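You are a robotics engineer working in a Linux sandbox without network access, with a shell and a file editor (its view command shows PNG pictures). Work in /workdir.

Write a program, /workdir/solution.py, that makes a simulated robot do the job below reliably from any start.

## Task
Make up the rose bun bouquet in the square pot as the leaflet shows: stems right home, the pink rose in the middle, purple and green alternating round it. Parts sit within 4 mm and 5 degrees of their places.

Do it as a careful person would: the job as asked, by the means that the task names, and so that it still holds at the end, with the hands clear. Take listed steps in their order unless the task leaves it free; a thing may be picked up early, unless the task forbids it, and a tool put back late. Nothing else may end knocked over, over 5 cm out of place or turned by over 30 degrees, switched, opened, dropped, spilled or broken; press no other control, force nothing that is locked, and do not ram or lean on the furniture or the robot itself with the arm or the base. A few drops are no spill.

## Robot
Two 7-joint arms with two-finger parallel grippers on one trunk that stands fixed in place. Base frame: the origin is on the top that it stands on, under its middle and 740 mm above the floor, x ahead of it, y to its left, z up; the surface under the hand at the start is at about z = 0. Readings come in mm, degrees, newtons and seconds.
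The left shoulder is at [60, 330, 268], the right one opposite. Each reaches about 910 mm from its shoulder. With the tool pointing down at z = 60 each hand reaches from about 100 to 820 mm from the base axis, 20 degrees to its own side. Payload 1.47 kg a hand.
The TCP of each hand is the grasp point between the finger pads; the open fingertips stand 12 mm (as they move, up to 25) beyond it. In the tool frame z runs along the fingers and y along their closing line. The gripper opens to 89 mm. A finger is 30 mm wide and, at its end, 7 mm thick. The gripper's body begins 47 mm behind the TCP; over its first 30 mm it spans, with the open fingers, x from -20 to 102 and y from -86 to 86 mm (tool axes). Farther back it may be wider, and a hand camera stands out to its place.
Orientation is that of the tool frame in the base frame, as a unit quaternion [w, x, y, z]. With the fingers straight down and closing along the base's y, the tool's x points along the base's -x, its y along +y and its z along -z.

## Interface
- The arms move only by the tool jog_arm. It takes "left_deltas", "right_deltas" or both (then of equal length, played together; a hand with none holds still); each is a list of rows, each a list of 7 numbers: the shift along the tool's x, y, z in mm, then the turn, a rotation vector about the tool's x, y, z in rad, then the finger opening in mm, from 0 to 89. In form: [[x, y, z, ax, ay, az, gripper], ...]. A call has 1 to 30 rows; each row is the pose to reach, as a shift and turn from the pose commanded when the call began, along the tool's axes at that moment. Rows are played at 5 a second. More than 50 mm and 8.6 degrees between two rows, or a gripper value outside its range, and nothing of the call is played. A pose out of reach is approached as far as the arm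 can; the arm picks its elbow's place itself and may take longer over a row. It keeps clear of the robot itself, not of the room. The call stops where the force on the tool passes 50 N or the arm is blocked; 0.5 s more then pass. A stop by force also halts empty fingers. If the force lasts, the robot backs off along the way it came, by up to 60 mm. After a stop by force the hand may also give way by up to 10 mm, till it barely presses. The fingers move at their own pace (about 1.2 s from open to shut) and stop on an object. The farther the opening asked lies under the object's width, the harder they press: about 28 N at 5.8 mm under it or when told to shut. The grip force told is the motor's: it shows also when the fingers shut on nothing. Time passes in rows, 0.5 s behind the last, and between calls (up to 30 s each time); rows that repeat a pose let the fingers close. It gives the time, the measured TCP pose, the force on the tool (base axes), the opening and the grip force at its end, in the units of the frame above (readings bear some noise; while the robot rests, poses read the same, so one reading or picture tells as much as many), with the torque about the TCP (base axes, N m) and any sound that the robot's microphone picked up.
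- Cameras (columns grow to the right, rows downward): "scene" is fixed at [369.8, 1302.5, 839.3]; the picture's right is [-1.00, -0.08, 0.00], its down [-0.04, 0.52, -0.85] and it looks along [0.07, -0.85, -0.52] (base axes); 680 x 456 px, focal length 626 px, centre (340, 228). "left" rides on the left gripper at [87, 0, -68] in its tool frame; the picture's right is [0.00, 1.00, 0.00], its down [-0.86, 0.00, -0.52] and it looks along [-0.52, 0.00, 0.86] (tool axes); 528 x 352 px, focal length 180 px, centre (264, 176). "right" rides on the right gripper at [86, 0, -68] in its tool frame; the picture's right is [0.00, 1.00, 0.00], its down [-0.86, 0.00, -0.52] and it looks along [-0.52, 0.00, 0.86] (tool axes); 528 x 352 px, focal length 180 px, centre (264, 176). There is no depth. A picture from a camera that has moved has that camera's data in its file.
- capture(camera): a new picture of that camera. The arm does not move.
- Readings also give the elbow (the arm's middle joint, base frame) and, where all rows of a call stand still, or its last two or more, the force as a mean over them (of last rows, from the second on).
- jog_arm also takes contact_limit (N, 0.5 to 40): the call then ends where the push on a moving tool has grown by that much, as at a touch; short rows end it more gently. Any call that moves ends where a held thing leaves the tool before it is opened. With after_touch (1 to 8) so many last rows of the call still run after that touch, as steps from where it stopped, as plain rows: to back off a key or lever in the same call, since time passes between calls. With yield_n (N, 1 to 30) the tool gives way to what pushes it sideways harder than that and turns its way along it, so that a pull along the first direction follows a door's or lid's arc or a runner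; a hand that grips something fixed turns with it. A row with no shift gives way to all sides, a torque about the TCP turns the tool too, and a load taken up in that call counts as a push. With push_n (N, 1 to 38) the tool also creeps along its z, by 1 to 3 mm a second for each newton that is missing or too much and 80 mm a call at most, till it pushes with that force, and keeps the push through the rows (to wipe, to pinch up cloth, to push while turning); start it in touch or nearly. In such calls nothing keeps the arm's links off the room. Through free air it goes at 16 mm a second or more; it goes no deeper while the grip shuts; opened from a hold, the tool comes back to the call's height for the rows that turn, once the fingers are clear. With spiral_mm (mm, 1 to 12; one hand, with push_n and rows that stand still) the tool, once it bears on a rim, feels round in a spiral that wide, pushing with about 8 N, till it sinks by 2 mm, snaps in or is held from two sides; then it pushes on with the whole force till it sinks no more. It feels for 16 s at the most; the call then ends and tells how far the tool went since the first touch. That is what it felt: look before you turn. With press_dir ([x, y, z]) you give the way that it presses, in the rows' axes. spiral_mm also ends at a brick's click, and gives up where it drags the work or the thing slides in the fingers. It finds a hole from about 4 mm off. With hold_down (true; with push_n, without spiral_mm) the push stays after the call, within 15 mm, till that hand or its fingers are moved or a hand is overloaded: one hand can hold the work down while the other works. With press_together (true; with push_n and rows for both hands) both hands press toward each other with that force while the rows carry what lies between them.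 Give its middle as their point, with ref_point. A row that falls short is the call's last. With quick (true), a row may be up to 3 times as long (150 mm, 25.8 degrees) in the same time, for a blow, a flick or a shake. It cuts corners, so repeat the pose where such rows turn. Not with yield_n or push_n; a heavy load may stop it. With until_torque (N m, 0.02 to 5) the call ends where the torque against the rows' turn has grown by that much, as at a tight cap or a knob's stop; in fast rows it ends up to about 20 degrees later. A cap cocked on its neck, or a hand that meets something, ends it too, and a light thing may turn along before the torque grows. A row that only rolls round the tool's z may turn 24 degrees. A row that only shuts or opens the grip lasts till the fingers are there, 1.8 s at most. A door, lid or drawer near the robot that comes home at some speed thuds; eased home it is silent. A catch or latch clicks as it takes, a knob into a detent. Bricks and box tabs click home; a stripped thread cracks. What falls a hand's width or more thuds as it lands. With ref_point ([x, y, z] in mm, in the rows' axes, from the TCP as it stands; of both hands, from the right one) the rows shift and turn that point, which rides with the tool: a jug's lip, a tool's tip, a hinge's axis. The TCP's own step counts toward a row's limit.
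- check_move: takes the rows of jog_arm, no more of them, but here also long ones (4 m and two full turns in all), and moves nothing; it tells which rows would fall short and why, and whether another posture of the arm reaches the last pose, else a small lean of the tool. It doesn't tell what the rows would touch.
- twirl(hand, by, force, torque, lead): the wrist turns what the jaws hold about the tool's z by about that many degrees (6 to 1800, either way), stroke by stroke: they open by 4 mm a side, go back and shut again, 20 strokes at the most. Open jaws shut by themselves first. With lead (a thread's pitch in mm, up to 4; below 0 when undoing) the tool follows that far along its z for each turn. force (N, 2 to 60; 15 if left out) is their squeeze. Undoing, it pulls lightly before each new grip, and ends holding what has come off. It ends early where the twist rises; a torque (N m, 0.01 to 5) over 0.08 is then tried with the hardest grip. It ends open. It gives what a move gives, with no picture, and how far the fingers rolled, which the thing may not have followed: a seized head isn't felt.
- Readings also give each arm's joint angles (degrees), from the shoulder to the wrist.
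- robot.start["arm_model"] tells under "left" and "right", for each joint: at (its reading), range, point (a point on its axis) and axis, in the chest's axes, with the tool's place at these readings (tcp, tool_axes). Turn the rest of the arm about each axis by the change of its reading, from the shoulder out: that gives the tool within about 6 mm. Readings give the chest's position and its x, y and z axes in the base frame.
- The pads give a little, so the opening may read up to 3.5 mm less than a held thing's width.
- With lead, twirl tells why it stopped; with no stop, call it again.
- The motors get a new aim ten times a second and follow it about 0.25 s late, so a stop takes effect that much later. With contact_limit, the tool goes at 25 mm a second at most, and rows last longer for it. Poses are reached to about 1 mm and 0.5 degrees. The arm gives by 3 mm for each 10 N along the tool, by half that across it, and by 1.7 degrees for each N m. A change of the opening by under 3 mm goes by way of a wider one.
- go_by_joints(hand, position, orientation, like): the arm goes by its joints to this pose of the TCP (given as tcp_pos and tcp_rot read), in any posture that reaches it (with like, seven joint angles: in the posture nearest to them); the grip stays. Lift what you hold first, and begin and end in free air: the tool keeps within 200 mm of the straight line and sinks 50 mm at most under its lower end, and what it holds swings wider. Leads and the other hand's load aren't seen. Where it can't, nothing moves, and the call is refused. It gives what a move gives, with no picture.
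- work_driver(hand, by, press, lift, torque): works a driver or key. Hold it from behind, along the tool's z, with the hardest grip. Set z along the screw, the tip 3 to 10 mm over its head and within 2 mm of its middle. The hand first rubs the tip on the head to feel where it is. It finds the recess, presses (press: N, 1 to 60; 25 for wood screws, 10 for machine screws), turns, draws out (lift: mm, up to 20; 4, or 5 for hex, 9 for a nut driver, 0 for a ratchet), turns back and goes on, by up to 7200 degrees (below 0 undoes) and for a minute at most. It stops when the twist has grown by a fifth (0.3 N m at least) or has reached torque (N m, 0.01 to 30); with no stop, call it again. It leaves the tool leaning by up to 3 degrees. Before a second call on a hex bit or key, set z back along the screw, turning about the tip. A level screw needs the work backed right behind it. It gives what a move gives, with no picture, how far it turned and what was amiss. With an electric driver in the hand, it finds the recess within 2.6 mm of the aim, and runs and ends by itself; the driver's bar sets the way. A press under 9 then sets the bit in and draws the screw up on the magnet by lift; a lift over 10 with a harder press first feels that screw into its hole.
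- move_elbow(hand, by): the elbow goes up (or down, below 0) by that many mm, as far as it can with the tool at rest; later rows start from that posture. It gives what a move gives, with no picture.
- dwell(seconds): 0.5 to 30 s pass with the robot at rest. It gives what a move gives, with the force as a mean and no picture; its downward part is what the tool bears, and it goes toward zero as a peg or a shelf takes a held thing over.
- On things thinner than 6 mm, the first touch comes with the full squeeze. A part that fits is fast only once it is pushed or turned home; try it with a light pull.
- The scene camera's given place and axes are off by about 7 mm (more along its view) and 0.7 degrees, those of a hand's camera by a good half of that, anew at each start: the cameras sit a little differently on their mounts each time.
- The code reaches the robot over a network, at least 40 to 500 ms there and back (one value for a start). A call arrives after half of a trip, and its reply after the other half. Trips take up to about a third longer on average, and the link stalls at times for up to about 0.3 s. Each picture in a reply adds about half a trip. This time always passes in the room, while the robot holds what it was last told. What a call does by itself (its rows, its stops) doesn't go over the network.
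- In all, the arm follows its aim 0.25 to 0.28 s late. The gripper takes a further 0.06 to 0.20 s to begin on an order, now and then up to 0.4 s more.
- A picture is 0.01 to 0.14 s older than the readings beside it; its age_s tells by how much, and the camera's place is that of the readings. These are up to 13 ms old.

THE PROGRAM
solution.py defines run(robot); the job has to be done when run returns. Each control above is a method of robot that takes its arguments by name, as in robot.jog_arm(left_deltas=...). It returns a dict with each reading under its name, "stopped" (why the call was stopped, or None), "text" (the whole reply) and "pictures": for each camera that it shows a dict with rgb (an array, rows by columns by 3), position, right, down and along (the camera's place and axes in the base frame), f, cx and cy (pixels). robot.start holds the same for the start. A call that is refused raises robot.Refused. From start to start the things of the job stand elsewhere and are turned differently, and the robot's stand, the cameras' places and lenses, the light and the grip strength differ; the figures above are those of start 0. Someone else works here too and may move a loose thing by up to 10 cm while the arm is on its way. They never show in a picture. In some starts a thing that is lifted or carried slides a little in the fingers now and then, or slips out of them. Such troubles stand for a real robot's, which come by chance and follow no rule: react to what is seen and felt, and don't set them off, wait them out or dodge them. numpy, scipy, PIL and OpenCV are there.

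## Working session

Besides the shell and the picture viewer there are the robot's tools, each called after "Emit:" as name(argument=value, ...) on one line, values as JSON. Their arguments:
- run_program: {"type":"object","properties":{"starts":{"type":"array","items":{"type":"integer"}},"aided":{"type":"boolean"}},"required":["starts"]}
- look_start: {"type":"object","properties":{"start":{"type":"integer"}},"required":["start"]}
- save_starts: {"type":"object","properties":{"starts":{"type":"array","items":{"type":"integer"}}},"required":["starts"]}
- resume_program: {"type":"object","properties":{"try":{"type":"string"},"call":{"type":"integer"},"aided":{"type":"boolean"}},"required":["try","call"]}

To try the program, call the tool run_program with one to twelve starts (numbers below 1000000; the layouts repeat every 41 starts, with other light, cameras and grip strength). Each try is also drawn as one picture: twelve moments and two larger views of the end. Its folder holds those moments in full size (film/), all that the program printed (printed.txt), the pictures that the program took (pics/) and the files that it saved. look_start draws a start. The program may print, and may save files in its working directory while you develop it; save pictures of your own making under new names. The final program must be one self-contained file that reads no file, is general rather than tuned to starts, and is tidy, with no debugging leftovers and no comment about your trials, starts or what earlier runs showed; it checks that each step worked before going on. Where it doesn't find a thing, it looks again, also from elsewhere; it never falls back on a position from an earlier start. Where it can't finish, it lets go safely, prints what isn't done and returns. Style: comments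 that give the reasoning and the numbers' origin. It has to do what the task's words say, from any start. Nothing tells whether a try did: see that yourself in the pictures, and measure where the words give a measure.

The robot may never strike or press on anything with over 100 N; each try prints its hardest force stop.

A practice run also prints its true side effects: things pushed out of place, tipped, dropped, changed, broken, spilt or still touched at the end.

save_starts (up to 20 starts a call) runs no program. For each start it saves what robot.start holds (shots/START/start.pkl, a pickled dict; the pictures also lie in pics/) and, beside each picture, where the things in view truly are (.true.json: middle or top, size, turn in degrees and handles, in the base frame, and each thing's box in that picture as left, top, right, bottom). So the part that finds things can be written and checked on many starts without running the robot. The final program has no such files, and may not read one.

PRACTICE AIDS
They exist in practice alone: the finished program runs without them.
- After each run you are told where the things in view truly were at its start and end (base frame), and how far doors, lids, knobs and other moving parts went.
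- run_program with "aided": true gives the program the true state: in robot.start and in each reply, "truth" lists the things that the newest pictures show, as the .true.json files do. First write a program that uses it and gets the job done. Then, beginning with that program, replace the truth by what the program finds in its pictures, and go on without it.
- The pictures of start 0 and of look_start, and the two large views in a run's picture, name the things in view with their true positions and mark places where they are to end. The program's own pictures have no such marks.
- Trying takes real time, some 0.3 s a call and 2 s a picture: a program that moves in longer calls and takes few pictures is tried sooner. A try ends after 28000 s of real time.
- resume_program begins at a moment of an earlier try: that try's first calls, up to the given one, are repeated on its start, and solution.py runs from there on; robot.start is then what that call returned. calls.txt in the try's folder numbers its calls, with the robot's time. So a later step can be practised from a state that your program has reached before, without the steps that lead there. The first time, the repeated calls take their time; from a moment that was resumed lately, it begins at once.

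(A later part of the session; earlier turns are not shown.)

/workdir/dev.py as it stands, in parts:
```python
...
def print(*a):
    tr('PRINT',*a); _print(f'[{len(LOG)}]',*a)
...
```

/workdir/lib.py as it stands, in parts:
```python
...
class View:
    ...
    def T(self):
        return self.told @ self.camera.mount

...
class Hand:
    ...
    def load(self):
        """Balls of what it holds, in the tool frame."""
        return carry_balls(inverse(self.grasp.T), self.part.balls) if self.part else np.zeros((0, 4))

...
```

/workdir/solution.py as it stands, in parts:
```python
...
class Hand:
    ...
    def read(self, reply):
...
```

View /workdir/v/a.png

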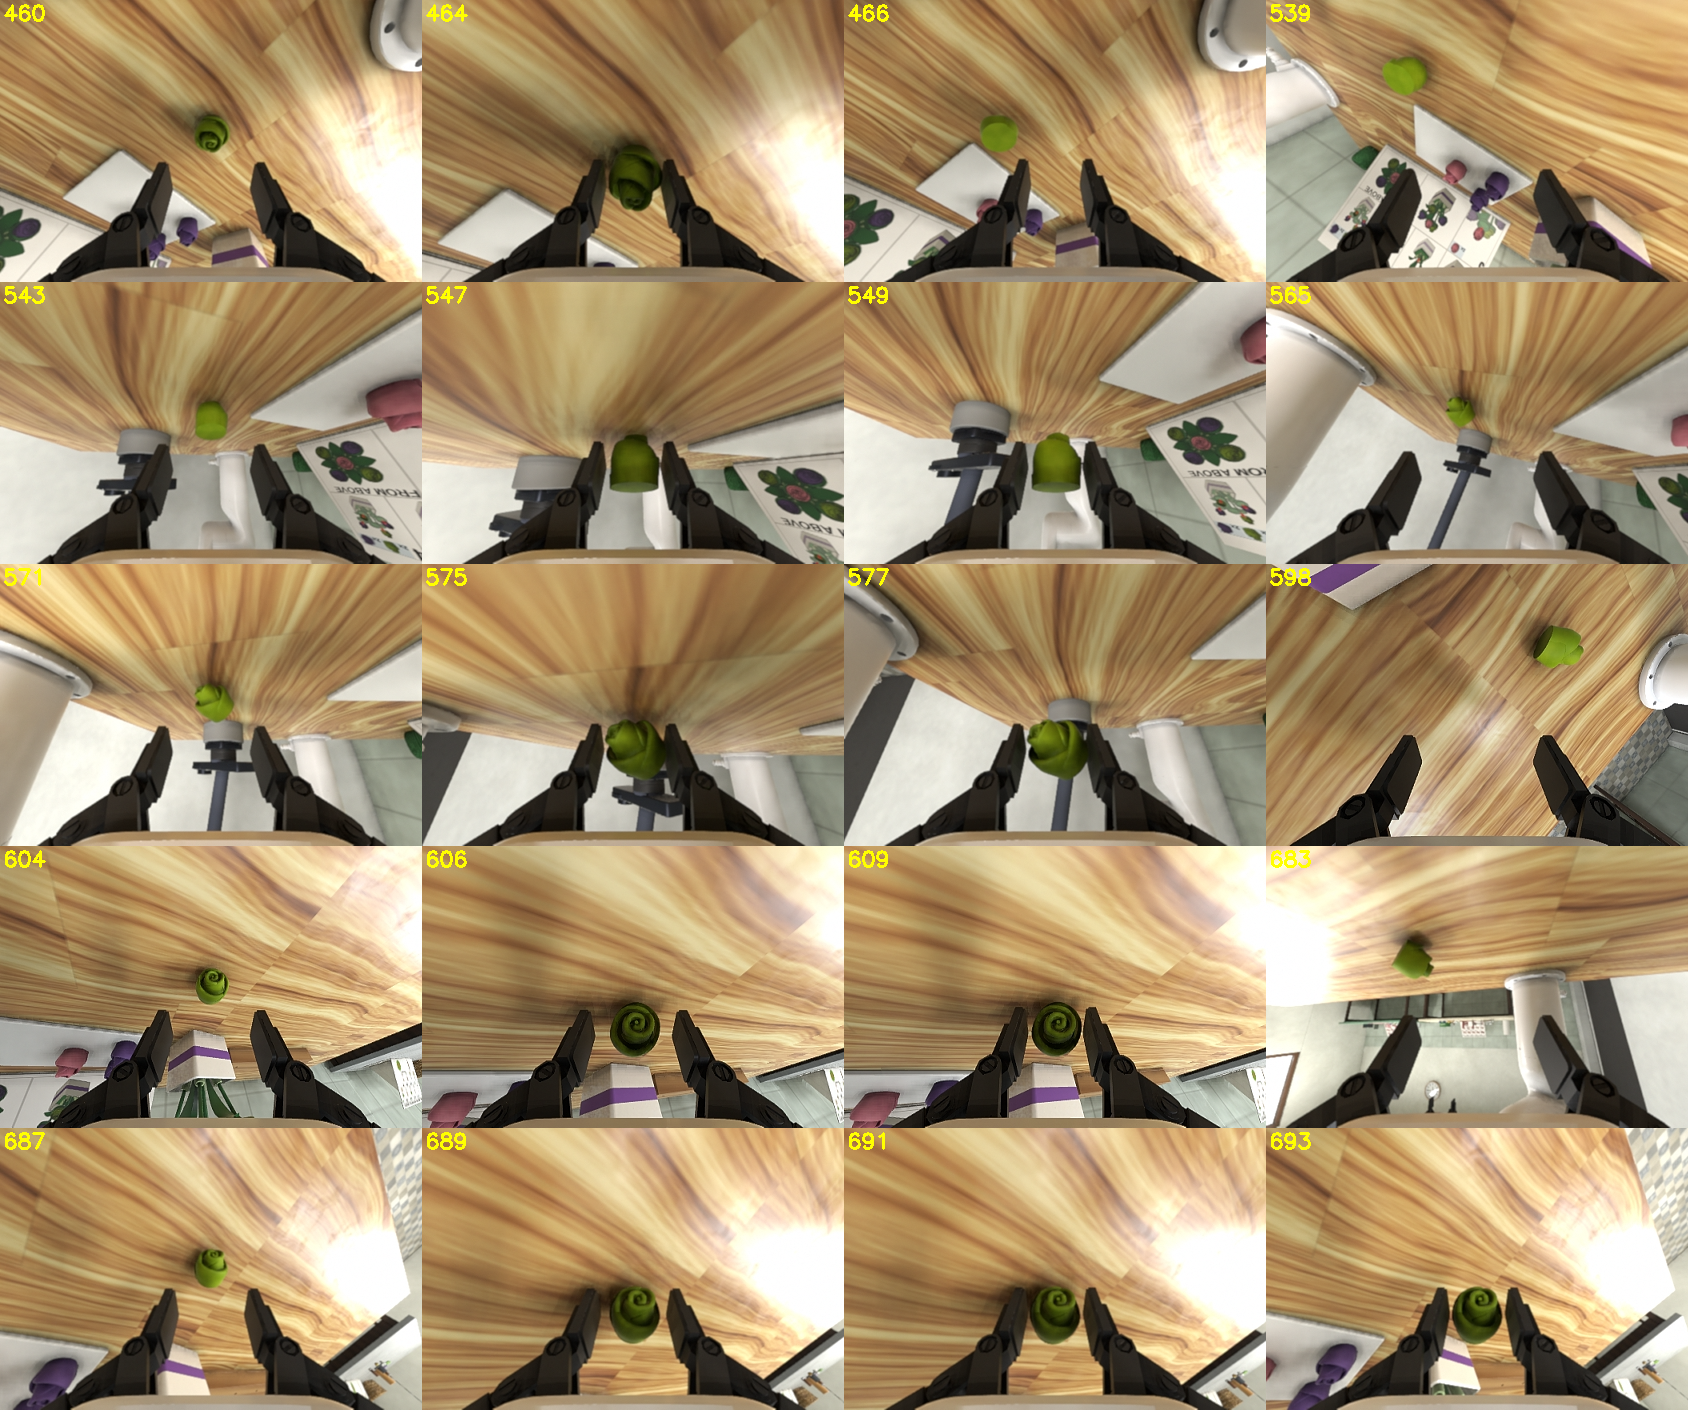

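```bash
cd /workdir && python - <<'E'
import json,glob,os,numpy as np,cv2
F=sorted(glob.glob('runs/029_start40/pics/*.json'),key=lambda f:int(os.path.basename(f).split('_')[0])); T=[]
for f in F[:22]:
    d=json.load(open(f)); R=np.array([d['right'],d['down'],d['along']]); im=cv2.imread(f[:-5]+'.png'); uv=[]
    for p in ((260,-402,35),(296,-437,35)):
        l=R@(np.array(p)-d['position']); uv.append(l[:2]/l[2]*d['f']+[d['cx'],d['cy']])
    if l[2]>0 and 30<uv[0][0]<498 and 30<uv[0][1]<250 and 'scene' not in f:
        for u,c in zip(uv,((0,255,255),(0,0,255))): cv2.circle(im,tuple(u.astype(int).tolist()),3,c,-1)
        cv2.putText(im,os.path.basename(f)[:-5],(3,20),0,.7,(0,255,255),2); T.append(im)
cv2.imwrite('v/a.png',np.hstack(T[:3]))
E
```

```text
(no output)
```

View /workdir/v/a.png

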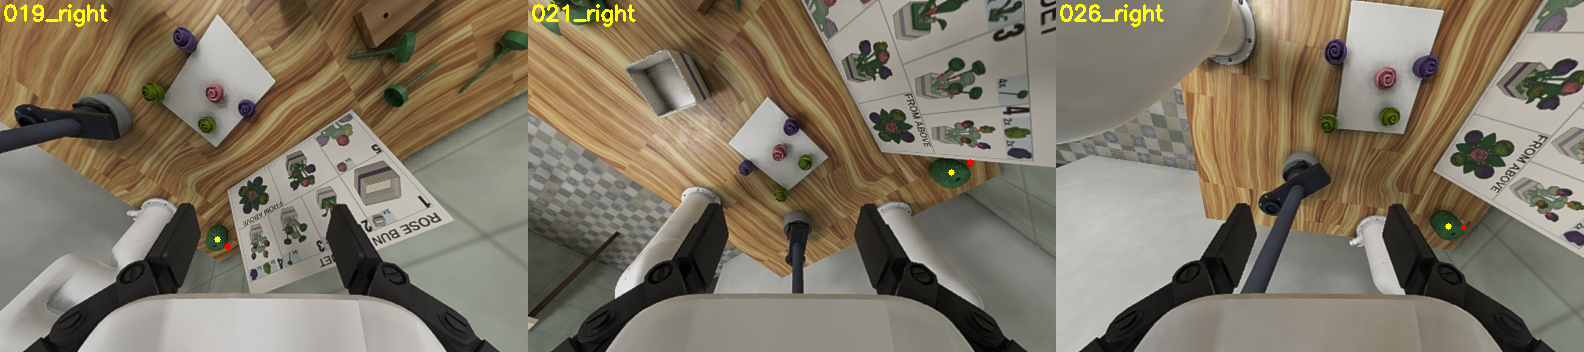

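View /workdir/runs/029_start34/film.png

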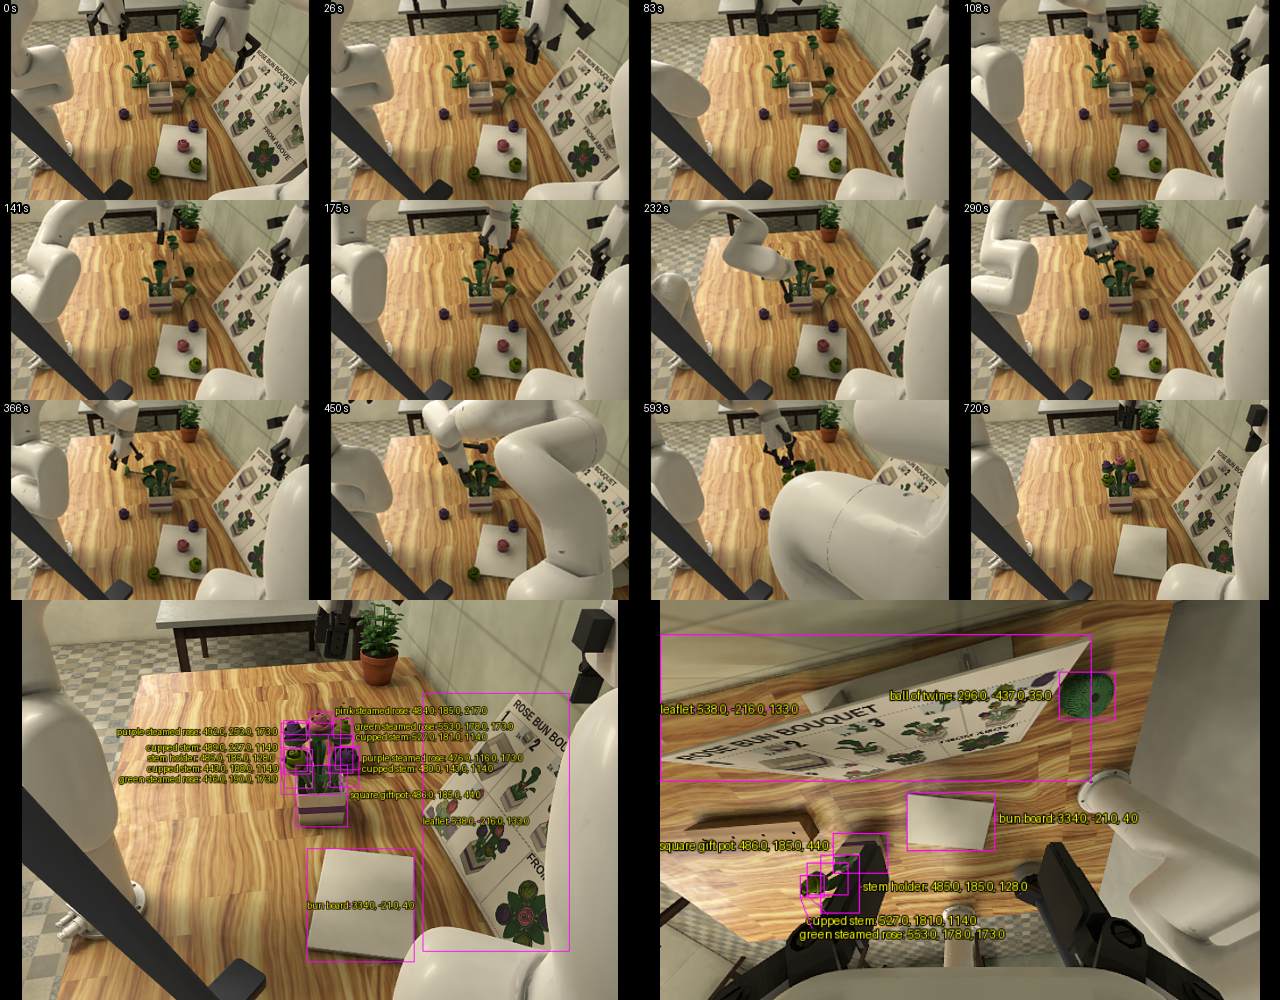

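Emit:
run_program(starts=[205,215,217,218,219,220,221,224,225,231,233,234])

```text
start 205: the program ran to its end; ended at 785 s after 442 calls; force stops 0; side effects: none; picture: runs/031_start205/film.png
truly, at the start (base frame, mm): square gift pot middle [346.0, 177.0, 44.0], turned 163.0 degrees; stem holder middle [498.0, 368.0, 82.0], turned -129.0 degrees; pink steamed rose middle [240.0, -54.0, 29.0], turned -129.0 degrees; cupped stem middle [774.0, 354.0, 15.0], turned 153.0 degrees; purple steamed rose middle [208.0, 25.0, 29.0], turned 84.0 degrees; cupped stem middle [792.0, 177.0, 15.0], turned 39.0 degrees; green steamed rose middle [117.0, -48.0, 25.0], turned 58.0 degrees; cupped stem middle [655.0, 148.0, 15.0], turned -13.0 degrees; purple steamed rose middle [335.0, -37.0, 29.0], turned -37.0 degrees; cupped stem middle [558.0, 29.0, 15.0], turned 42.0 degrees; green steamed rose middle [229.0, -142.0, 29.0], turned 81.0 degrees; leaflet middle [437.0, -232.0, 133.0], turned -127.0 degrees; bun board middle [240.0, -54.0, 4.0], turned -129.0 degrees; stem rack middle [624.0, 249.0, 20.0], turned -145.0 degrees
truly, at the end (base frame, mm): square gift pot middle [346.0, 177.0, 44.0], turned 163.0 degrees; stem holder middle [346.0, 178.0, 128.0], turned 163.0 degrees; pink steamed rose middle [346.0, 177.0, 217.0], turned -96.0 degrees; cupped stem middle [326.0, 215.0, 114.0], turned -85.0 degrees; purple steamed rose middle [285.0, 146.0, 173.0], turned 151.0 degrees; cupped stem middle [309.0, 158.0, 114.0], turned 160.0 degrees; green steamed rose middle [378.0, 117.0, 173.0], turned 53.0 degrees; cupped stem middle [366.0, 140.0, 114.0], turned 165.0 degrees; purple steamed rose middle [407.0, 209.0, 173.0], turned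 -4.0 degrees; cupped stem middle [383.0, 197.0, 114.0], turned -32.0 degrees; green steamed rose middle [314.0, 238.0, 173.0], turned -51.0 degrees; leaflet middle [437.0, -232.0, 133.0], turned -127.0 degrees; ball of twine middle [225.0, -508.0, 35.0], turned -135.0 degrees; bun board middle [240.0, -54.0, 4.0], turned -129.0 degrees
The bouquet is made up.

start 215: the program ran to its end; ended at 1152 s after 675 calls; force stops 0; side effects: none; picture: runs/031_start215/film.png
truly, at the start (base frame, mm): square gift pot middle [378.0, 188.0, 44.0], turned 82.0 degrees; stem holder middle [485.0, 413.0, 82.0], turned 138.0 degrees; pink steamed rose middle [268.0, -27.0, 29.0], turned -158.0 degrees; cupped stem middle [815.0, 277.0, 15.0], turned -29.0 degrees; purple steamed rose middle [320.0, 45.0, 29.0], turned -158.0 degrees; cupped stem middle [729.0, 80.0, 15.0], turned -23.0 degrees; green steamed rose middle [135.0, 117.0, 21.0], turned -128.0 degrees; cupped stem middle [638.0, 251.0, 66.0], turned -123.0 degrees; purple steamed rose middle [355.0, -42.0, 29.0], turned -18.0 degrees; cupped stem middle [558.0, 53.0, 15.0], turned -139.0 degrees; green steamed rose middle [214.0, -88.0, 29.0], turned -141.0 degrees; leaflet middle [452.0, -249.0, 133.0], turned -132.0 degrees; stem rack middle [662.0, 288.0, 20.0], turned -123.0 degrees; bun board middle [268.0, -27.0, 4.0], turned -158.0 degrees
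truly, at the end (base frame, mm): square gift pot middle [378.0, 188.0, 44.0], turned 82.0 degrees; stem holder middle [379.0, 189.0, 128.0], turned 82.0 degrees; pink steamed rose middle [381.0, 189.0, 217.0], turned -155.0 degrees; cupped stem middle [413.0, 214.0, 114.0], turned -96.0 degrees; purple steamed rose middle [434.0, 230.0, 173.0], turned -104.0 degrees; cupped stem middle [404.0, 155.0, 114.0], turned 30.0 degrees; green steamed rose middle [420.0, 133.0, 173.0], turned -60.0 degrees; cupped stem middle [354.0, 222.0, 114.0], turned -128.0 degrees; purple steamed rose middle [324.0, 147.0, 173.0], turned 67.0 degrees; cupped stem middle [346.0, 163.0, 114.0], turned 172.0 degrees; green steamed rose middle [337.0, 243.0, 173.0], turned 32.0 degrees; bun board middle [268.0, -27.0, 4.0], turned -158.0 degrees
Setback: the stem is not where it was.
Setback: the green rose has slipped.
Setback: the right hand has lost its load.
Setback: the right hand fell short (stopped in row 8 (right hand): the held thing left the tool; the commanded pose is now the measured one).
Setback: the right hand has lost its load.
Setback: the purple rose has slipped.
The bouquet is made up.

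start 217: the program ran to its end; ended at 864 s after 481 calls; force stops 0; side effects: none; picture: runs/031_start217/film.png
truly, at the start (base frame, mm): square gift pot middle [354.0, 159.0, 44.0], turned 133.0 degrees; stem holder middle [453.0, 383.0, 82.0], turned -83.0 degrees; pink steamed rose middle [245.0, -44.0, 29.0], turned -140.0 degrees; cupped stem middle [803.0, 450.0, 15.0], turned -134.0 degrees; purple steamed rose middle [246.0, 91.0, 25.0], turned 89.0 degrees; cupped stem middle [692.0, 204.0, 66.0], turned -128.0 degrees; green steamed rose middle [126.0, -66.0, 29.0], turned 72.0 degrees; cupped stem middle [700.0, 131.0, 35.0], turned 44.0 degrees; purple steamed rose middle [343.0, -36.0, 29.0], turned -150.0 degrees; cupped stem middle [621.0, 17.0, 15.0], turned -68.0 degrees; green steamed rose middle [247.0, -138.0, 29.0], turned -162.0 degrees; leaflet middle [439.0, -258.0, 133.0], turned -135.0 degrees; bun board middle [245.0, -44.0, 4.0], turned -140.0 degrees
truly, at the end (base frame, mm): square gift pot middle [394.0, 84.0, 44.0], turned 132.0 degrees; stem holder middle [394.0, 85.0, 128.0], turned 42.0 degrees; pink steamed rose middle [395.0, 85.0, 217.0], turned -147.0 degrees; cupped stem middle [436.0, 82.0, 114.0], turned -49.0 degrees; purple steamed rose middle [391.0, 16.0, 173.0], turned 16.0 degrees; cupped stem middle [392.0, 43.0, 114.0], turned -1.0 degrees; green steamed rose middle [463.0, 80.0, 173.0], turned 130.0 degrees; cupped stem middle [352.0, 87.0, 114.0], turned 3.0 degrees; purple steamed rose middle [396.0, 153.0, 173.0], turned -104.0 degrees; cupped stem middle [397.0, 127.0, 114.0], turned -46.0 degrees; green steamed rose middle [326.0, 87.0, 173.0], turned 179.0 degrees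; bun board middle [245.0, -44.0, 4.0], turned -140.0 degrees
Setback: the pot is not where it was.
The bouquet is made up.

start 218: the program ran to its end; ended at 868 s after 530 calls; force stops 0; side effects: none; picture: runs/031_start218/film.png
truly, at the start (base frame, mm): square gift pot middle [395.0, 376.0, 44.0], turned 35.0 degrees; stem holder middle [528.0, 466.0, 82.0], turned 48.0 degrees; pink steamed rose middle [394.0, 34.0, 29.0], turned -130.0 degrees; cupped stem middle [841.0, 186.0, 15.0], turned 139.0 degrees; purple steamed rose middle [331.0, 119.0, 24.0], turned -15.0 degrees; cupped stem middle [714.0, 366.0, 66.0], turned -135.0 degrees; green steamed rose middle [71.0, 151.0, 21.0], turned 20.0 degrees; cupped stem middle [645.0, 152.0, 15.0], turned -8.0 degrees; purple steamed rose middle [478.0, 71.0, 29.0], turned 20.0 degrees; cupped stem middle [530.0, 185.0, 15.0], turned -163.0 degrees; green steamed rose middle [383.0, -54.0, 29.0], turned 80.0 degrees; leaflet middle [508.0, -163.0, 133.0], turned -133.0 degrees; bun board middle [394.0, 34.0, 4.0], turned -130.0 degrees
truly, at the end (base frame, mm): square gift pot middle [395.0, 376.0, 44.0], turned 35.0 degrees; stem holder middle [394.0, 376.0, 128.0], turned 35.0 degrees; pink steamed rose middle [392.0, 376.0, 217.0], turned -84.0 degrees; cupped stem middle [435.0, 369.0, 114.0], turned -68.0 degrees; purple steamed rose middle [382.0, 309.0, 173.0], turned -12.0 degrees; cupped stem middle [352.0, 383.0, 114.0], turned -132.0 degrees; green steamed rose middle [461.0, 365.0, 173.0], turned -127.0 degrees; cupped stem middle [400.0, 418.0, 114.0], turned 21.0 degrees; purple steamed rose middle [404.0, 444.0, 173.0], turned 85.0 degrees; cupped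 stem middle [386.0, 335.0, 114.0], turned 168.0 degrees; green steamed rose middle [326.0, 389.0, 173.0], turned 178.0 degrees; leaflet middle [508.0, -163.0, 133.0], turned -133.0 degrees; stem rack middle [684.0, 334.0, 20.0], turned -135.0 degrees
Setback: the left hand fell short (stopped in row 8 (left hand): the held thing left the tool; the commanded pose is now the measured one).
Setback: the left hand has lost its load.
Setback: the left arm was stopped: stopped (left hand): the held thing left the tool; the commanded pose is now the measured one.
Setback: the left hand has lost its load.
The bouquet is made up.

start 219: the program ran to its end; ended at 781 s after 436 calls; force stops 0; side effects: none; picture: runs/031_start219/film.png
truly, at the start (base frame, mm): square gift pot middle [400.0, 181.0, 44.0], turned 133.0 degrees; stem holder middle [468.0, 360.0, 82.0], turned 127.0 degrees; pink steamed rose middle [253.0, -73.0, 29.0], turned -152.0 degrees; cupped stem middle [757.0, 242.0, 15.0], turned 166.0 degrees; purple steamed rose middle [297.0, 4.0, 29.0], turned -152.0 degrees; cupped stem middle [651.0, 236.0, 66.0], turned -135.0 degrees; green steamed rose middle [165.0, -68.0, 29.0], turned -82.0 degrees; cupped stem middle [644.0, 159.0, 35.0], turned 45.0 degrees; purple steamed rose middle [334.0, -59.0, 29.0], turned 112.0 degrees; cupped stem middle [529.0, 117.0, 66.0], turned -135.0 degrees; green steamed rose middle [210.0, -150.0, 29.0], turned 58.0 degrees; leaflet middle [561.0, -203.0, 133.0], turned -137.0 degrees; bun board middle [253.0, -73.0, 4.0], turned -152.0 degrees
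truly, at the end (base frame, mm): square gift pot middle [400.0, 181.0, 44.0], turned 133.0 degrees; stem holder middle [401.0, 181.0, 128.0], turned 133.0 degrees; pink steamed rose middle [400.0, 180.0, 217.0], turned -108.0 degrees; cupped stem middle [400.0, 138.0, 114.0], turned -149.0 degrees; purple steamed rose middle [399.0, 112.0, 173.0], turned 177.0 degrees; cupped stem middle [402.0, 223.0, 114.0], turned 165.0 degrees; green steamed rose middle [332.0, 182.0, 173.0], turned -102.0 degrees; cupped stem middle [358.0, 182.0, 114.0], turned -26.0 degrees; purple steamed rose middle [404.0, 249.0, 173.0], turned -161.0 degrees; cupped stem middle [443.0, 180.0, 114.0], turned -113.0 degrees; green steamed rose middle [469.0, 179.0, 173.0], turned 83.0 degrees; leaflet middle [561.0, -203.0, 133.0], turned -137.0 degrees; bun board middle [253.0, -73.0, 4.0], turned -152.0 degrees
Setback: the left hand fell short (stopped in row 13 (left hand): the force on the tool changed by as much as was asked; the commanded pose now lies on the row's line, as far along as the tool got).
The bouquet is made up.

start 220: the program ran to its end; ended at 748 s after 413 calls; force stops 0; side effects: none; picture: runs/031_start220/film.png
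truly, at the start (base frame, mm): square gift pot middle [396.0, 127.0, 44.0], turned -1.0 degrees; stem holder middle [289.0, 323.0, 82.0], turned 29.0 degrees; pink steamed rose middle [256.0, -26.0, 29.0], turned -131.0 degrees; cupped stem middle [816.0, 427.0, 15.0], turned -140.0 degrees; purple steamed rose middle [253.0, 86.0, 29.0], turned 140.0 degrees; cupped stem middle [756.0, 351.0, 35.0], turned -35.0 degrees; green steamed rose middle [171.0, -52.0, 29.0], turned -61.0 degrees; cupped stem middle [667.0, 94.0, 15.0], turned 122.0 degrees; purple steamed rose middle [340.0, -1.0, 29.0], turned 9.0 degrees; cupped stem middle [604.0, 209.0, 15.0], turned -37.0 degrees; green steamed rose middle [241.0, -114.0, 29.0], turned 79.0 degrees; leaflet middle [463.0, -273.0, 133.0], turned -137.0 degrees; bun board middle [256.0, -26.0, 4.0], turned -131.0 degrees
truly, at the end (base frame, mm): square gift pot middle [396.0, 127.0, 44.0], turned -1.0 degrees; stem holder middle [397.0, 127.0, 128.0], turned 0.0 degrees; pink steamed rose middle [397.0, 126.0, 217.0], turned -102.0 degrees; cupped stem middle [426.0, 96.0, 114.0], turned -114.0 degrees; purple steamed rose middle [349.0, 78.0, 173.0], turned 93.0 degrees; cupped stem middle [367.0, 97.0, 114.0], turned -78.0 degrees; green steamed rose middle [348.0, 175.0, 173.0], turned -56.0 degrees; cupped stem middle [367.0, 156.0, 114.0], turned 24.0 degrees; purple steamed rose middle [446.0, 175.0, 173.0], turned 23.0 degrees; cupped stem middle [427.0, 156.0, 114.0], turned -51.0 degrees; green steamed rose middle [445.0, 78.0, 173.0], turned 91.0 degrees; leaflet middle [463.0, -273.0, 133.0], turned -137.0 degrees
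The bouquet is made up.

start 221: the program ran to its end; ended at 1058 s after 529 calls; force stops 0; side effects: none; picture: runs/031_start221/film.png
truly, at the start (base frame, mm): square gift pot middle [482.0, 196.0, 44.0], turned 36.0 degrees; stem holder middle [611.0, 378.0, 82.0], turned -45.0 degrees; pink steamed rose middle [367.0, -15.0, 29.0], turned -122.0 degrees; cupped stem middle [854.0, 507.0, 15.0], turned -172.0 degrees; purple steamed rose middle [366.0, 74.0, 29.0], turned -122.0 degrees; cupped stem middle [815.0, 316.0, 15.0], turned -29.0 degrees; green steamed rose middle [245.0, -19.0, 25.0], turned 154.0 degrees; cupped stem middle [716.0, 225.0, 35.0], turned 176.0 degrees; purple steamed rose middle [489.0, -13.0, 25.0], turned -25.0 degrees; cupped stem middle [650.0, 84.0, 15.0], turned -52.0 degrees; green steamed rose middle [367.0, -103.0, 29.0], turned 88.0 degrees; leaflet middle [509.0, -232.0, 133.0], turned -137.0 degrees; bun board middle [367.0, -15.0, 4.0], turned -122.0 degrees
truly, at the end (base frame, mm): square gift pot middle [482.0, 196.0, 44.0], turned 36.0 degrees; stem holder middle [481.0, 196.0, 128.0], turned -54.0 degrees; pink steamed rose middle [482.0, 196.0, 217.0], turned -97.0 degrees; cupped stem middle [440.0, 202.0, 114.0], turned 156.0 degrees; purple steamed rose middle [491.0, 263.0, 173.0], turned -81.0 degrees; cupped stem middle [488.0, 238.0, 114.0], turned -18.0 degrees; green steamed rose middle [414.0, 206.0, 173.0], turned -130.0 degrees; cupped stem middle [523.0, 190.0, 114.0], turned -86.0 degrees; purple steamed rose middle [469.0, 128.0, 173.0], turned -29.0 degrees; cupped stem middle [475.0, 154.0, 114.0], turned -18.0 degrees; green steamed rose middle [549.0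, 186.0, 173.0], turned 111.0 degrees; leaflet middle [509.0, -232.0, 133.0], turned -137.0 degrees; bun board middle [367.0, -15.0, 4.0], turned -122.0 degrees
Setback: the stem is not where it was.
The bouquet is made up.

start 224: the program ran to its end; ended at 799 s after 416 calls; force stops 0; side effects: none; picture: runs/031_start224/film.png
truly, at the start (base frame, mm): square gift pot middle [399.0, 161.0, 44.0], turned -150.0 degrees; stem holder middle [516.0, 321.0, 82.0], turned 76.0 degrees; pink steamed rose middle [289.0, -44.0, 29.0], turned -143.0 degrees; cupped stem middle [856.0, 350.0, 15.0], turned -152.0 degrees; purple steamed rose middle [239.0, 208.0, 21.0], turned 174.0 degrees; cupped stem middle [750.0, 228.0, 15.0], turned 103.0 degrees; green steamed rose middle [180.0, 51.0, 21.0], turned -17.0 degrees; cupped stem middle [729.0, 98.0, 15.0], turned -24.0 degrees; purple steamed rose middle [400.0, -53.0, 29.0], turned -165.0 degrees; cupped stem middle [478.0, 104.0, 15.0], turned 25.0 degrees; green steamed rose middle [258.0, -127.0, 29.0], turned 67.0 degrees; leaflet middle [406.0, -290.0, 133.0], turned -132.0 degrees; bun board middle [289.0, -44.0, 4.0], turned -143.0 degrees; stem rack middle [649.0, 228.0, 20.0], turned -135.0 degrees
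truly, at the end (base frame, mm): square gift pot middle [399.0, 161.0, 44.0], turned -150.0 degrees; stem holder middle [398.0, 161.0, 128.0], turned 30.0 degrees; pink steamed rose middle [397.0, 163.0, 217.0], turned -112.0 degrees; cupped stem middle [438.0, 151.0, 114.0], turned -40.0 degrees; purple steamed rose middle [415.0, 228.0, 173.0], turned 179.0 degrees; cupped stem middle [408.0, 202.0, 114.0], turned -36.0 degrees; green steamed rose middle [331.0, 178.0, 173.0], turned 40.0 degrees; cupped stem middle [357.0, 172.0, 114.0], turned 145.0 degrees; purple steamed rose middle [379.0, 95.0, 173.0], turned 142.0 degrees; cupped stem middle [387.0, 121.0, 114.0], turned 52.0 degrees; green steamed rose middle [462.0, 143.0, 173.0], turned 120.0 degrees; leaflet middle [406.0, -290.0, 133.0], turned -132.0 degrees
The bouquet is made up.

start 225: the program ran to its end; ended at 744 s after 395 calls; force stops 0; side effects: none; picture: runs/031_start225/film.png
truly, at the start (base frame, mm): square gift pot middle [326.0, 204.0, 44.0], turned 141.0 degrees; stem holder middle [572.0, 418.0, 82.0], turned -2.0 degrees; pink steamed rose middle [278.0, -46.0, 29.0], turned -118.0 degrees; cupped stem middle [791.0, 396.0, 15.0], turned 91.0 degrees; purple steamed rose middle [237.0, 28.0, 29.0], turned 110.0 degrees; cupped stem middle [759.0, 79.0, 15.0], turned -45.0 degrees; green steamed rose middle [91.0, 79.0, 21.0], turned 47.0 degrees; cupped stem middle [674.0, 139.0, 15.0], turned 133.0 degrees; purple steamed rose middle [354.0, -2.0, 29.0], turned 22.0 degrees; cupped stem middle [528.0, 35.0, 15.0], turned 102.0 degrees; green steamed rose middle [407.0, -127.0, 21.0], turned -135.0 degrees; leaflet middle [469.0, -298.0, 133.0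], turned -136.0 degrees; bun board middle [278.0, -46.0, 4.0], turned -118.0 degrees; stem rack middle [649.0, 228.0, 20.0], turned -135.0 degrees
truly, at the end (base frame, mm): square gift pot middle [326.0, 204.0, 44.0], turned 141.0 degrees; stem holder middle [326.0, 204.0, 128.0], turned -40.0 degrees; pink steamed rose middle [325.0, 206.0, 217.0], turned -108.0 degrees; cupped stem middle [368.0, 208.0, 114.0], turned -41.0 degrees; purple steamed rose middle [330.0, 136.0, 173.0], turned 119.0 degrees; cupped stem middle [284.0, 201.0, 114.0], turned 144.0 degrees; green steamed rose middle [394.0, 209.0, 173.0], turned 149.0 degrees; cupped stem middle [329.0, 162.0, 114.0], turned -154.0 degrees; purple steamed rose middle [322.0, 273.0, 173.0], turned 161.0 degrees; cupped stem middle [323.0, 246.0, 114.0], turned -5.0 degrees; green steamed rose middle [257.0, 200.0, 173.0], turned -177.0 degrees; stem rack middle [649.0, 228.0, 20.0], turned -135.0 degrees
The bouquet is made up.

start 231: the program ran to its end; ended at 794 s after 402 calls; force stops 0; side effects: none; picture: runs/031_start231/film.png
truly, at the start (base frame, mm): square gift pot middle [264.0, 85.0, 44.0], turned -51.0 degrees; stem holder middle [278.0, 321.0, 82.0], turned 163.0 degrees; pink steamed rose middle [399.0, -222.0, 29.0], turned -93.0 degrees; cupped stem middle [503.0, 478.0, 15.0], turned 19.0 degrees; purple steamed rose middle [137.0, -27.0, 21.0], turned 33.0 degrees; cupped stem middle [572.0, 166.0, 15.0], turned -160.0 degrees; green steamed rose middle [347.0, -294.0, 29.0], turned -23.0 degrees; cupped stem middle [454.0, 261.0, 66.0], turned -91.0 degrees; purple steamed rose middle [450.0, -150.0, 29.0], turned 47.0 degrees; cupped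 stem middle [452.0, 179.0, 66.0], turned -91.0 degrees; green steamed rose middle [441.0, -299.0, 29.0], turned 117.0 degrees; bun board middle [399.0, -222.0, 4.0], turned -93.0 degrees; leaflet middle [652.0, -165.0, 133.0], turned -84.0 degrees
truly, at the end (base frame, mm): square gift pot middle [264.0, 85.0, 44.0], turned -50.0 degrees; stem holder middle [264.0, 85.0, 128.0], turned 129.0 degrees; pink steamed rose middle [264.0, 85.0, 217.0], turned 66.0 degrees; cupped stem middle [260.0, 43.0, 114.0], turned -148.0 degrees; purple steamed rose middle [332.0, 79.0, 173.0], turned 21.0 degrees; cupped stem middle [306.0, 81.0, 114.0], turned -67.0 degrees; green steamed rose middle [257.0, 17.0, 173.0], turned -9.0 degrees; cupped stem middle [268.0, 127.0, 114.0], turned -107.0 degrees; purple steamed rose middle [196.0, 93.0, 173.0], turned 128.0 degrees; cupped stem middle [222.0, 89.0, 114.0], turned -77.0 degrees; green steamed rose middle [270.0, 154.0, 173.0], turned 171.0 degrees
The bouquet is made up.

start 233: the program ran to its end; ended at 637 s after 371 calls; force stops 0; side effects: none; picture: runs/031_start233/film.png
truly, at the start (base frame, mm): square gift pot middle [427.0, 99.0, 44.0], turned -177.0 degrees; stem holder middle [351.0, 361.0, 82.0], turned 44.0 degrees; pink steamed rose middle [264.0, -75.0, 29.0], turned -115.0 degrees; cupped stem middle [755.0, 406.0, 15.0], turned 180.0 degrees; purple steamed rose middle [252.0, 13.0, 29.0], turned -115.0 degrees; cupped stem middle [688.0, 144.0, 66.0], turned -144.0 degrees; green steamed rose middle [190.0, -123.0, 29.0], turned -45.0 degrees; cupped stem middle [618.0, 92.0, 66.0], turned -144.0 degrees; purple steamed rose middle [362.0, -39.0, 29.0],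 turned 36.0 degrees; cupped stem middle [550.0, 44.0, 66.0], turned -144.0 degrees; green steamed rose middle [275.0, -163.0, 29.0], turned 95.0 degrees; leaflet middle [444.0, -267.0, 133.0], turned -137.0 degrees; bun board middle [264.0, -75.0, 4.0], turned -115.0 degrees; stem rack middle [653.0, 118.0, 20.0], turned -144.0 degrees
truly, at the end (base frame, mm): square gift pot middle [427.0, 98.0, 44.0], turned -177.0 degrees; stem holder middle [427.0, 98.0, 128.0], turned 4.0 degrees; pink steamed rose middle [427.0, 99.0, 217.0], turned -71.0 degrees; cupped stem middle [455.0, 130.0, 114.0], turned 3.0 degrees; purple steamed rose middle [375.0, 144.0, 173.0], turned -114.0 degrees; cupped stem middle [400.0, 66.0, 114.0], turned 146.0 degrees; green steamed rose middle [472.0, 150.0, 173.0], turned 22.0 degrees; cupped stem middle [459.0, 71.0, 114.0], turned -111.0 degrees; purple steamed rose middle [479.0, 53.0, 173.0], turned 54.0 degrees; cupped stem middle [395.0, 126.0, 114.0], turned 125.0 degrees; green steamed rose middle [383.0, 45.0, 173.0], turned 101.0 degrees; leaflet middle [444.0, -267.0, 133.0], turned -137.0 degrees; stem rack middle [653.0, 118.0, 20.0], turned -144.0 degrees
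The bouquet is made up.

start 234: the program ran to its end; ended at 847 s after 424 calls; force stops 0; side effects: none; picture: runs/031_start234/film.png
truly, at the start (base frame, mm): square gift pot middle [405.0, 250.0, 44.0], turned -56.0 degrees; stem holder middle [479.0, 466.0, 82.0], turned -62.0 degrees; pink steamed rose middle [333.0, -11.0, 29.0], turned -145.0 degrees; cupped stem middle [847.0, 363.0, 15.0], turned -178.0 degrees; purple steamed rose middle [325.0, 81.0, 29.0], turned -39.0 degrees; cupped stem middle [765.0, 267.0, 35.0], turned 43.0 degrees; green steamed rose middle [245.0, -16.0, 29.0], turned -75.0 degrees; cupped stem middle [666.0, 186.0, 66.0], turned -117.0 degrees; purple steamed rose middle [422.0, -6.0, 29.0], turned -5.0 degrees; cupped stem middle [628.0, 113.0, 66.0], turned -117.0 degrees; green steamed rose middle [299.0, -93.0, 29.0], turned 65.0 degrees; leaflet middle [508.0, -186.0, 133.0], turned -136.0 degrees; bun board middle [333.0, -11.0, 4.0], turned -145.0 degrees; stem rack middle [686.0, 225.0, 20.0], turned -117.0 degrees; ball of twine middle [225.0, -437.0, 35.0], turned -135.0 degrees
truly, at the end (base frame, mm): square gift pot middle [405.0, 250.0, 44.0], turned -56.0 degrees; stem holder middle [404.0, 250.0, 128.0], turned -57.0 degrees; pink steamed rose middle [404.0, 250.0, 217.0], turned -108.0 degrees; cupped stem middle [445.0, 241.0, 114.0], turned -111.0 degrees; purple steamed rose middle [389.0, 183.0, 173.0], turned -39.0 degrees; cupped stem middle [395.0, 209.0, 114.0], turned -108.0 degrees; green steamed rose middle [471.0, 235.0, 173.0], turned -32.0 degrees; cupped stem middle [412.0, 291.0, 114.0], turned -89.0 degrees; purple steamed rose middle [418.0, 317.0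, 173.0], turned 80.0 degrees; cupped stem middle [362.0, 258.0, 114.0], turned -40.0 degrees; green steamed rose middle [337.0, 263.0, 173.0], turned -48.0 degrees; leaflet middle [508.0, -186.0, 133.0], turned -136.0 degrees; stem rack middle [685.0, 226.0, 20.0], turned -117.0 degrees
Setback: the left hand fell short (stopped in row 8 (left hand): the held thing left the tool; the commanded pose is now the measured one).
Setback: the left hand has lost its load.
The bouquet is made up.
```

```bash
cd /workdir && cmp solution.py final_029.py && cmp solution.py runs/031_start234/solution.py && echo same; python - <<'E'
s=open('t43.py').read()
D='''D={205:((346,177,163),(346,178,163),(346,177),[(326,215),(309,158),(366,140),(383,197)],[(285,146),(407,209)],[(378,117),(314,238)]),
215:((378,188,82),(379,189,82),(381,189),[(413,214),(404,155),(354,222),(346,163)],[(434,230),(324,147)],[(420,133),(337,243)]),
217:((394,84,132),(394,85,42),(395,85),[(436,82),(392,43),(352,87),(397,127)],[(391,16),(396,153)],[(463,80),(326,87)]),
218:((395,376,35),(394,376,35),(392,376),[(435,369),(352,383),(400,418),(386,335)],[(382,309),(404,444)],[(461,365),(326,389)]),
219:((400,181,133),(401,181,133),(400,180),[(400,138),(402,223),(358,182),(443,180)],[(399,112),(404,249)],[(332,182),(469,179)]),
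220:((396,127,-1),(397,127,0),(397,126),[(426,96),(367,97),(367,156),(427,156)],[(349,78),(446,175)],[(348,175),(445,78)]),
221:((482,196,36),(481,196,-54),(482,196),[(440,202),(488,238),(523,190),(475,154)],[(491,263),(469,128)],[(414,206),(549,186)]),
224:((399,161,-150),(398,161,30),(397,163),[(438,151),(408,202),(357,172),(387,121)],[(415,228),(379,95)],[(331,178),(462,143)]),
225:((326,204,141),(326,204,-40),(325,206),[(368,208),(284,201),(329,162),(323,246)],[(330,136),(322,273)],[(394,209),(257,200)]),
231:((264,85,-50),(264,85,129),(264,85),[(260,43),(306,81),(268,127),(222,89)],[(332,79),(196,93)],[(257,17),(270,154)]),
233:((427,98,-177),(427,98,4),(427,99),[(455,130),(400,66),(459,71),(395,126)],[(375,144),(479,53)],[(472,150),(383,45)]),
234:((405,250,-56),(404,250,-57),(404,250),[(445,241),(395,209),(412,291),(362,258)],[(389,183),(418,317)],[(471,235),(337,263)])}
'''
exec(s[:s.index('D={')]+D+s[s.index('for s,('):])
E
for d in runs/029_* runs/031_*; do echo -n "$(basename $d):$(grep -c 'lost its load' $d/printed.txt)/$(grep -c 'slipped' $d/printed.txt) "; done; echo
python - <<'E'
import json,glob,os,numpy as np
for run,lo,hi in (('031_start217',0,40),('031_start219',0,200)):
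    F=sorted(glob.glob(f'/workdir/runs/{run}/pics/*.json'),key=lambda f:int(os.path.basename(f).split('_')[0]))
    print(run,' '.join(f"{os.path.basename(f)[:-5]}:{json.load(open(f))['position'][2]:.0f}" for f in F[19:hi]))
E
```

```text
same
205 holder 1.0/0 deg pink 0.0 stems 1.0 roses 1.3 slots purple [0 2] green [1 3]
215 holder 1.4/0 deg pink 3.2 stems 1.6 roses 1.5 slots purple [3 1] green [2 0]
217 holder 1.0/0 deg pink 1.4 stems 1.3 roses 1.7 slots purple [1 3] green [2 0]
218 holder 1.0/0 deg pink 3.0 stems 2.4 roses 2.9 slots purple [2 0] green [3 1]
219 holder 1.0/0 deg pink 1.0 stems 1.8 roses 1.7 slots purple [1 3] green [0 2]
220 holder 1.0/1 deg pink 1.4 stems 1.5 roses 2.7 slots purple [2 0] green [1 3]
221 holder 1.0/0 deg pink 0.0 stems 0.8 roses 2.3 slots purple [0 2] green [1 3]
224 holder 1.0/0 deg pink 2.8 stems 1.9 roses 3.2 slots purple [2 0] green [3 1]
225 holder 0.0/-1 deg pink 2.2 stems 1.4 roses 3.3 slots purple [1 3] green [2 0]
231 holder 0.0/-1 deg pink 0.0 stems 0.4 roses 2.0 slots purple [0 2] green [3 1]
233 holder 0.0/1 deg pink 1.0 stems 1.4 roses 2.8 slots purple [3 1] green [2 0]
234 holder 1.0/-1 deg pink 1.0 stems 2.0 roses 2.9 slots purple [3 1] green [0 2]
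029_start30:0/0 029_start31:0/0 029_start32:0/0 029_start33:1/0 029_start34:0/0 029_start35:0/0 029_start36:0/0 029_start37:0/0 029_start38:1/1 029_start39:5/2 029_start40:2/1 031_start205:0/0 031_start215:2/2 031_start217:0/0 031_start218:2/0 031_start219:0/0 031_start220:0/0 031_start221:0/0 031_start224:0/0 031_start225:0/0 031_start231:0/0 031_start233:0/0 031_start234:1/0 
031_start217 051_left:478 053_left:461 058_left:226 061_left:228 064_left:232 067_left:302 070_left:305 073_left:235 076_left:324 079_left:360 081_left:360 084_left:378 087_left:329 097_left:434 100_left:442 102_right:452 104_right:459 107_left:436 109_left:467 112_left:429 114_left:450
031_start219 056_left:471 058_left:472 064_left:227 067_left:239 069_left:302 071_left:237 075_left:305 077_left:235 081_left:324 084_left:361 088_left:321 092_left:358 096_left:332 103_left:317 105_left:273 109_left:222 111_left:259 115_left:208 117_left:147 120_left:236 123_left:344 126_left:207 134_left:267 137_left:306 143_left:252 145_left:233 149_left:222 151_left:157 154_left:248 156_left:313 160_left:213 168_left:293 170_left:244 173_left:210 175_left:196 179_left:234 181_left:168 184_left:258 188_left:325 191_left:186 199_left:221 201_left:326 204_left:203 206_left:122 210_left:134 212_left:69 215_left:152 220_left:159 226_left:191 229_left:117 233_left:195 235_left:142 238_left:232 241_left:318 244_left:180 251_left:255 255_left:268 260_left:200 262_left:152 266_left:182 275_left:450 277_right:428 279_right:435 282_left:467 284_right:458 286_right:463 288_right:480 290_right:458 297_right:471 299_left:458 302_left:452 304_left:463 306_left:476 308_left:505 315_left:337 317_left:322 322_right:176 325_right:105 328_right:158 330_right:91 332_right:91 334_right:181 336_right:352 339_right:287 346_right:344 348_right:334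 350_right:301 353_right:314 360_left:159 363_left:198 366_left:182 368_left:112 370_left:112 372_left:203 374_left:361 377_left:296 384_left:350 386_left:266 392_left:152 394_left:178 397_left:182 399_left:112 402_left:112 404_left:202 408_left:372 411_left:308 417_left:330 419_left:292 424_left:133 426_left:162 429_left:182 431_left:113 433_left:113 435_left:203 437_left:312 440_left:244 446_left:332 448_left:247 454_left:161 456_left:112 459_left:182 461_left:112 463_left:112 465_left:202 467_left:378 470_left:325 477_left:334 479_left:384
```

View /workdir/runs/031_start217/film.png

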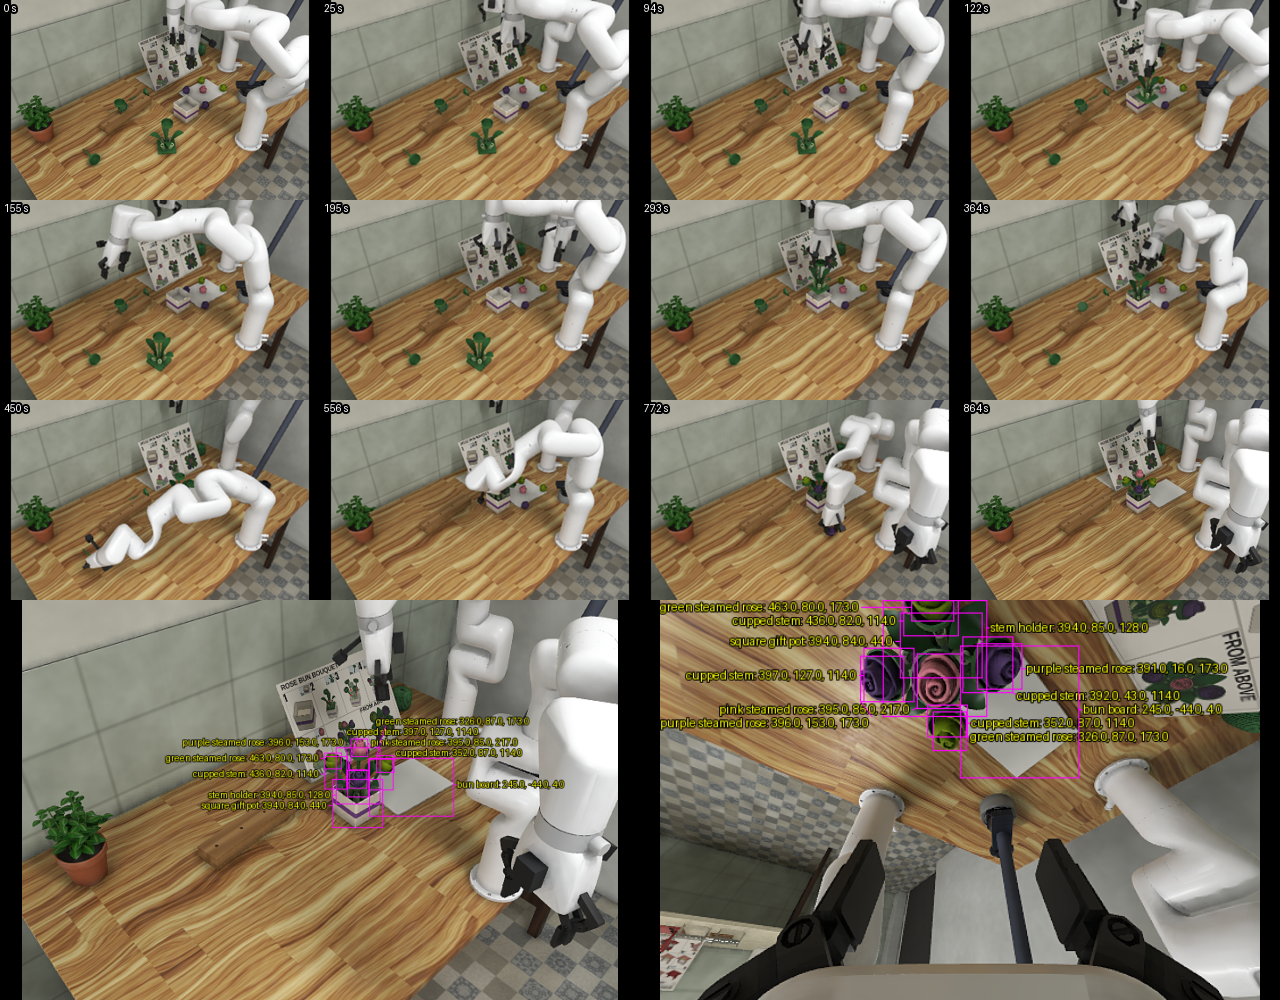

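```bash
cd /workdir && cmp solution.py final_029.py && echo "identical to tested build" && python3 -c "import ast;ast.parse(open('solution.py').read());print('parses')" && wc -l solution.py && grep -nE "open\(|pickle|truth|imread|imwrite|np\.load|np\.save" solution.py | head
```

```text
identical to tested build
parses
2533 solution.py
```

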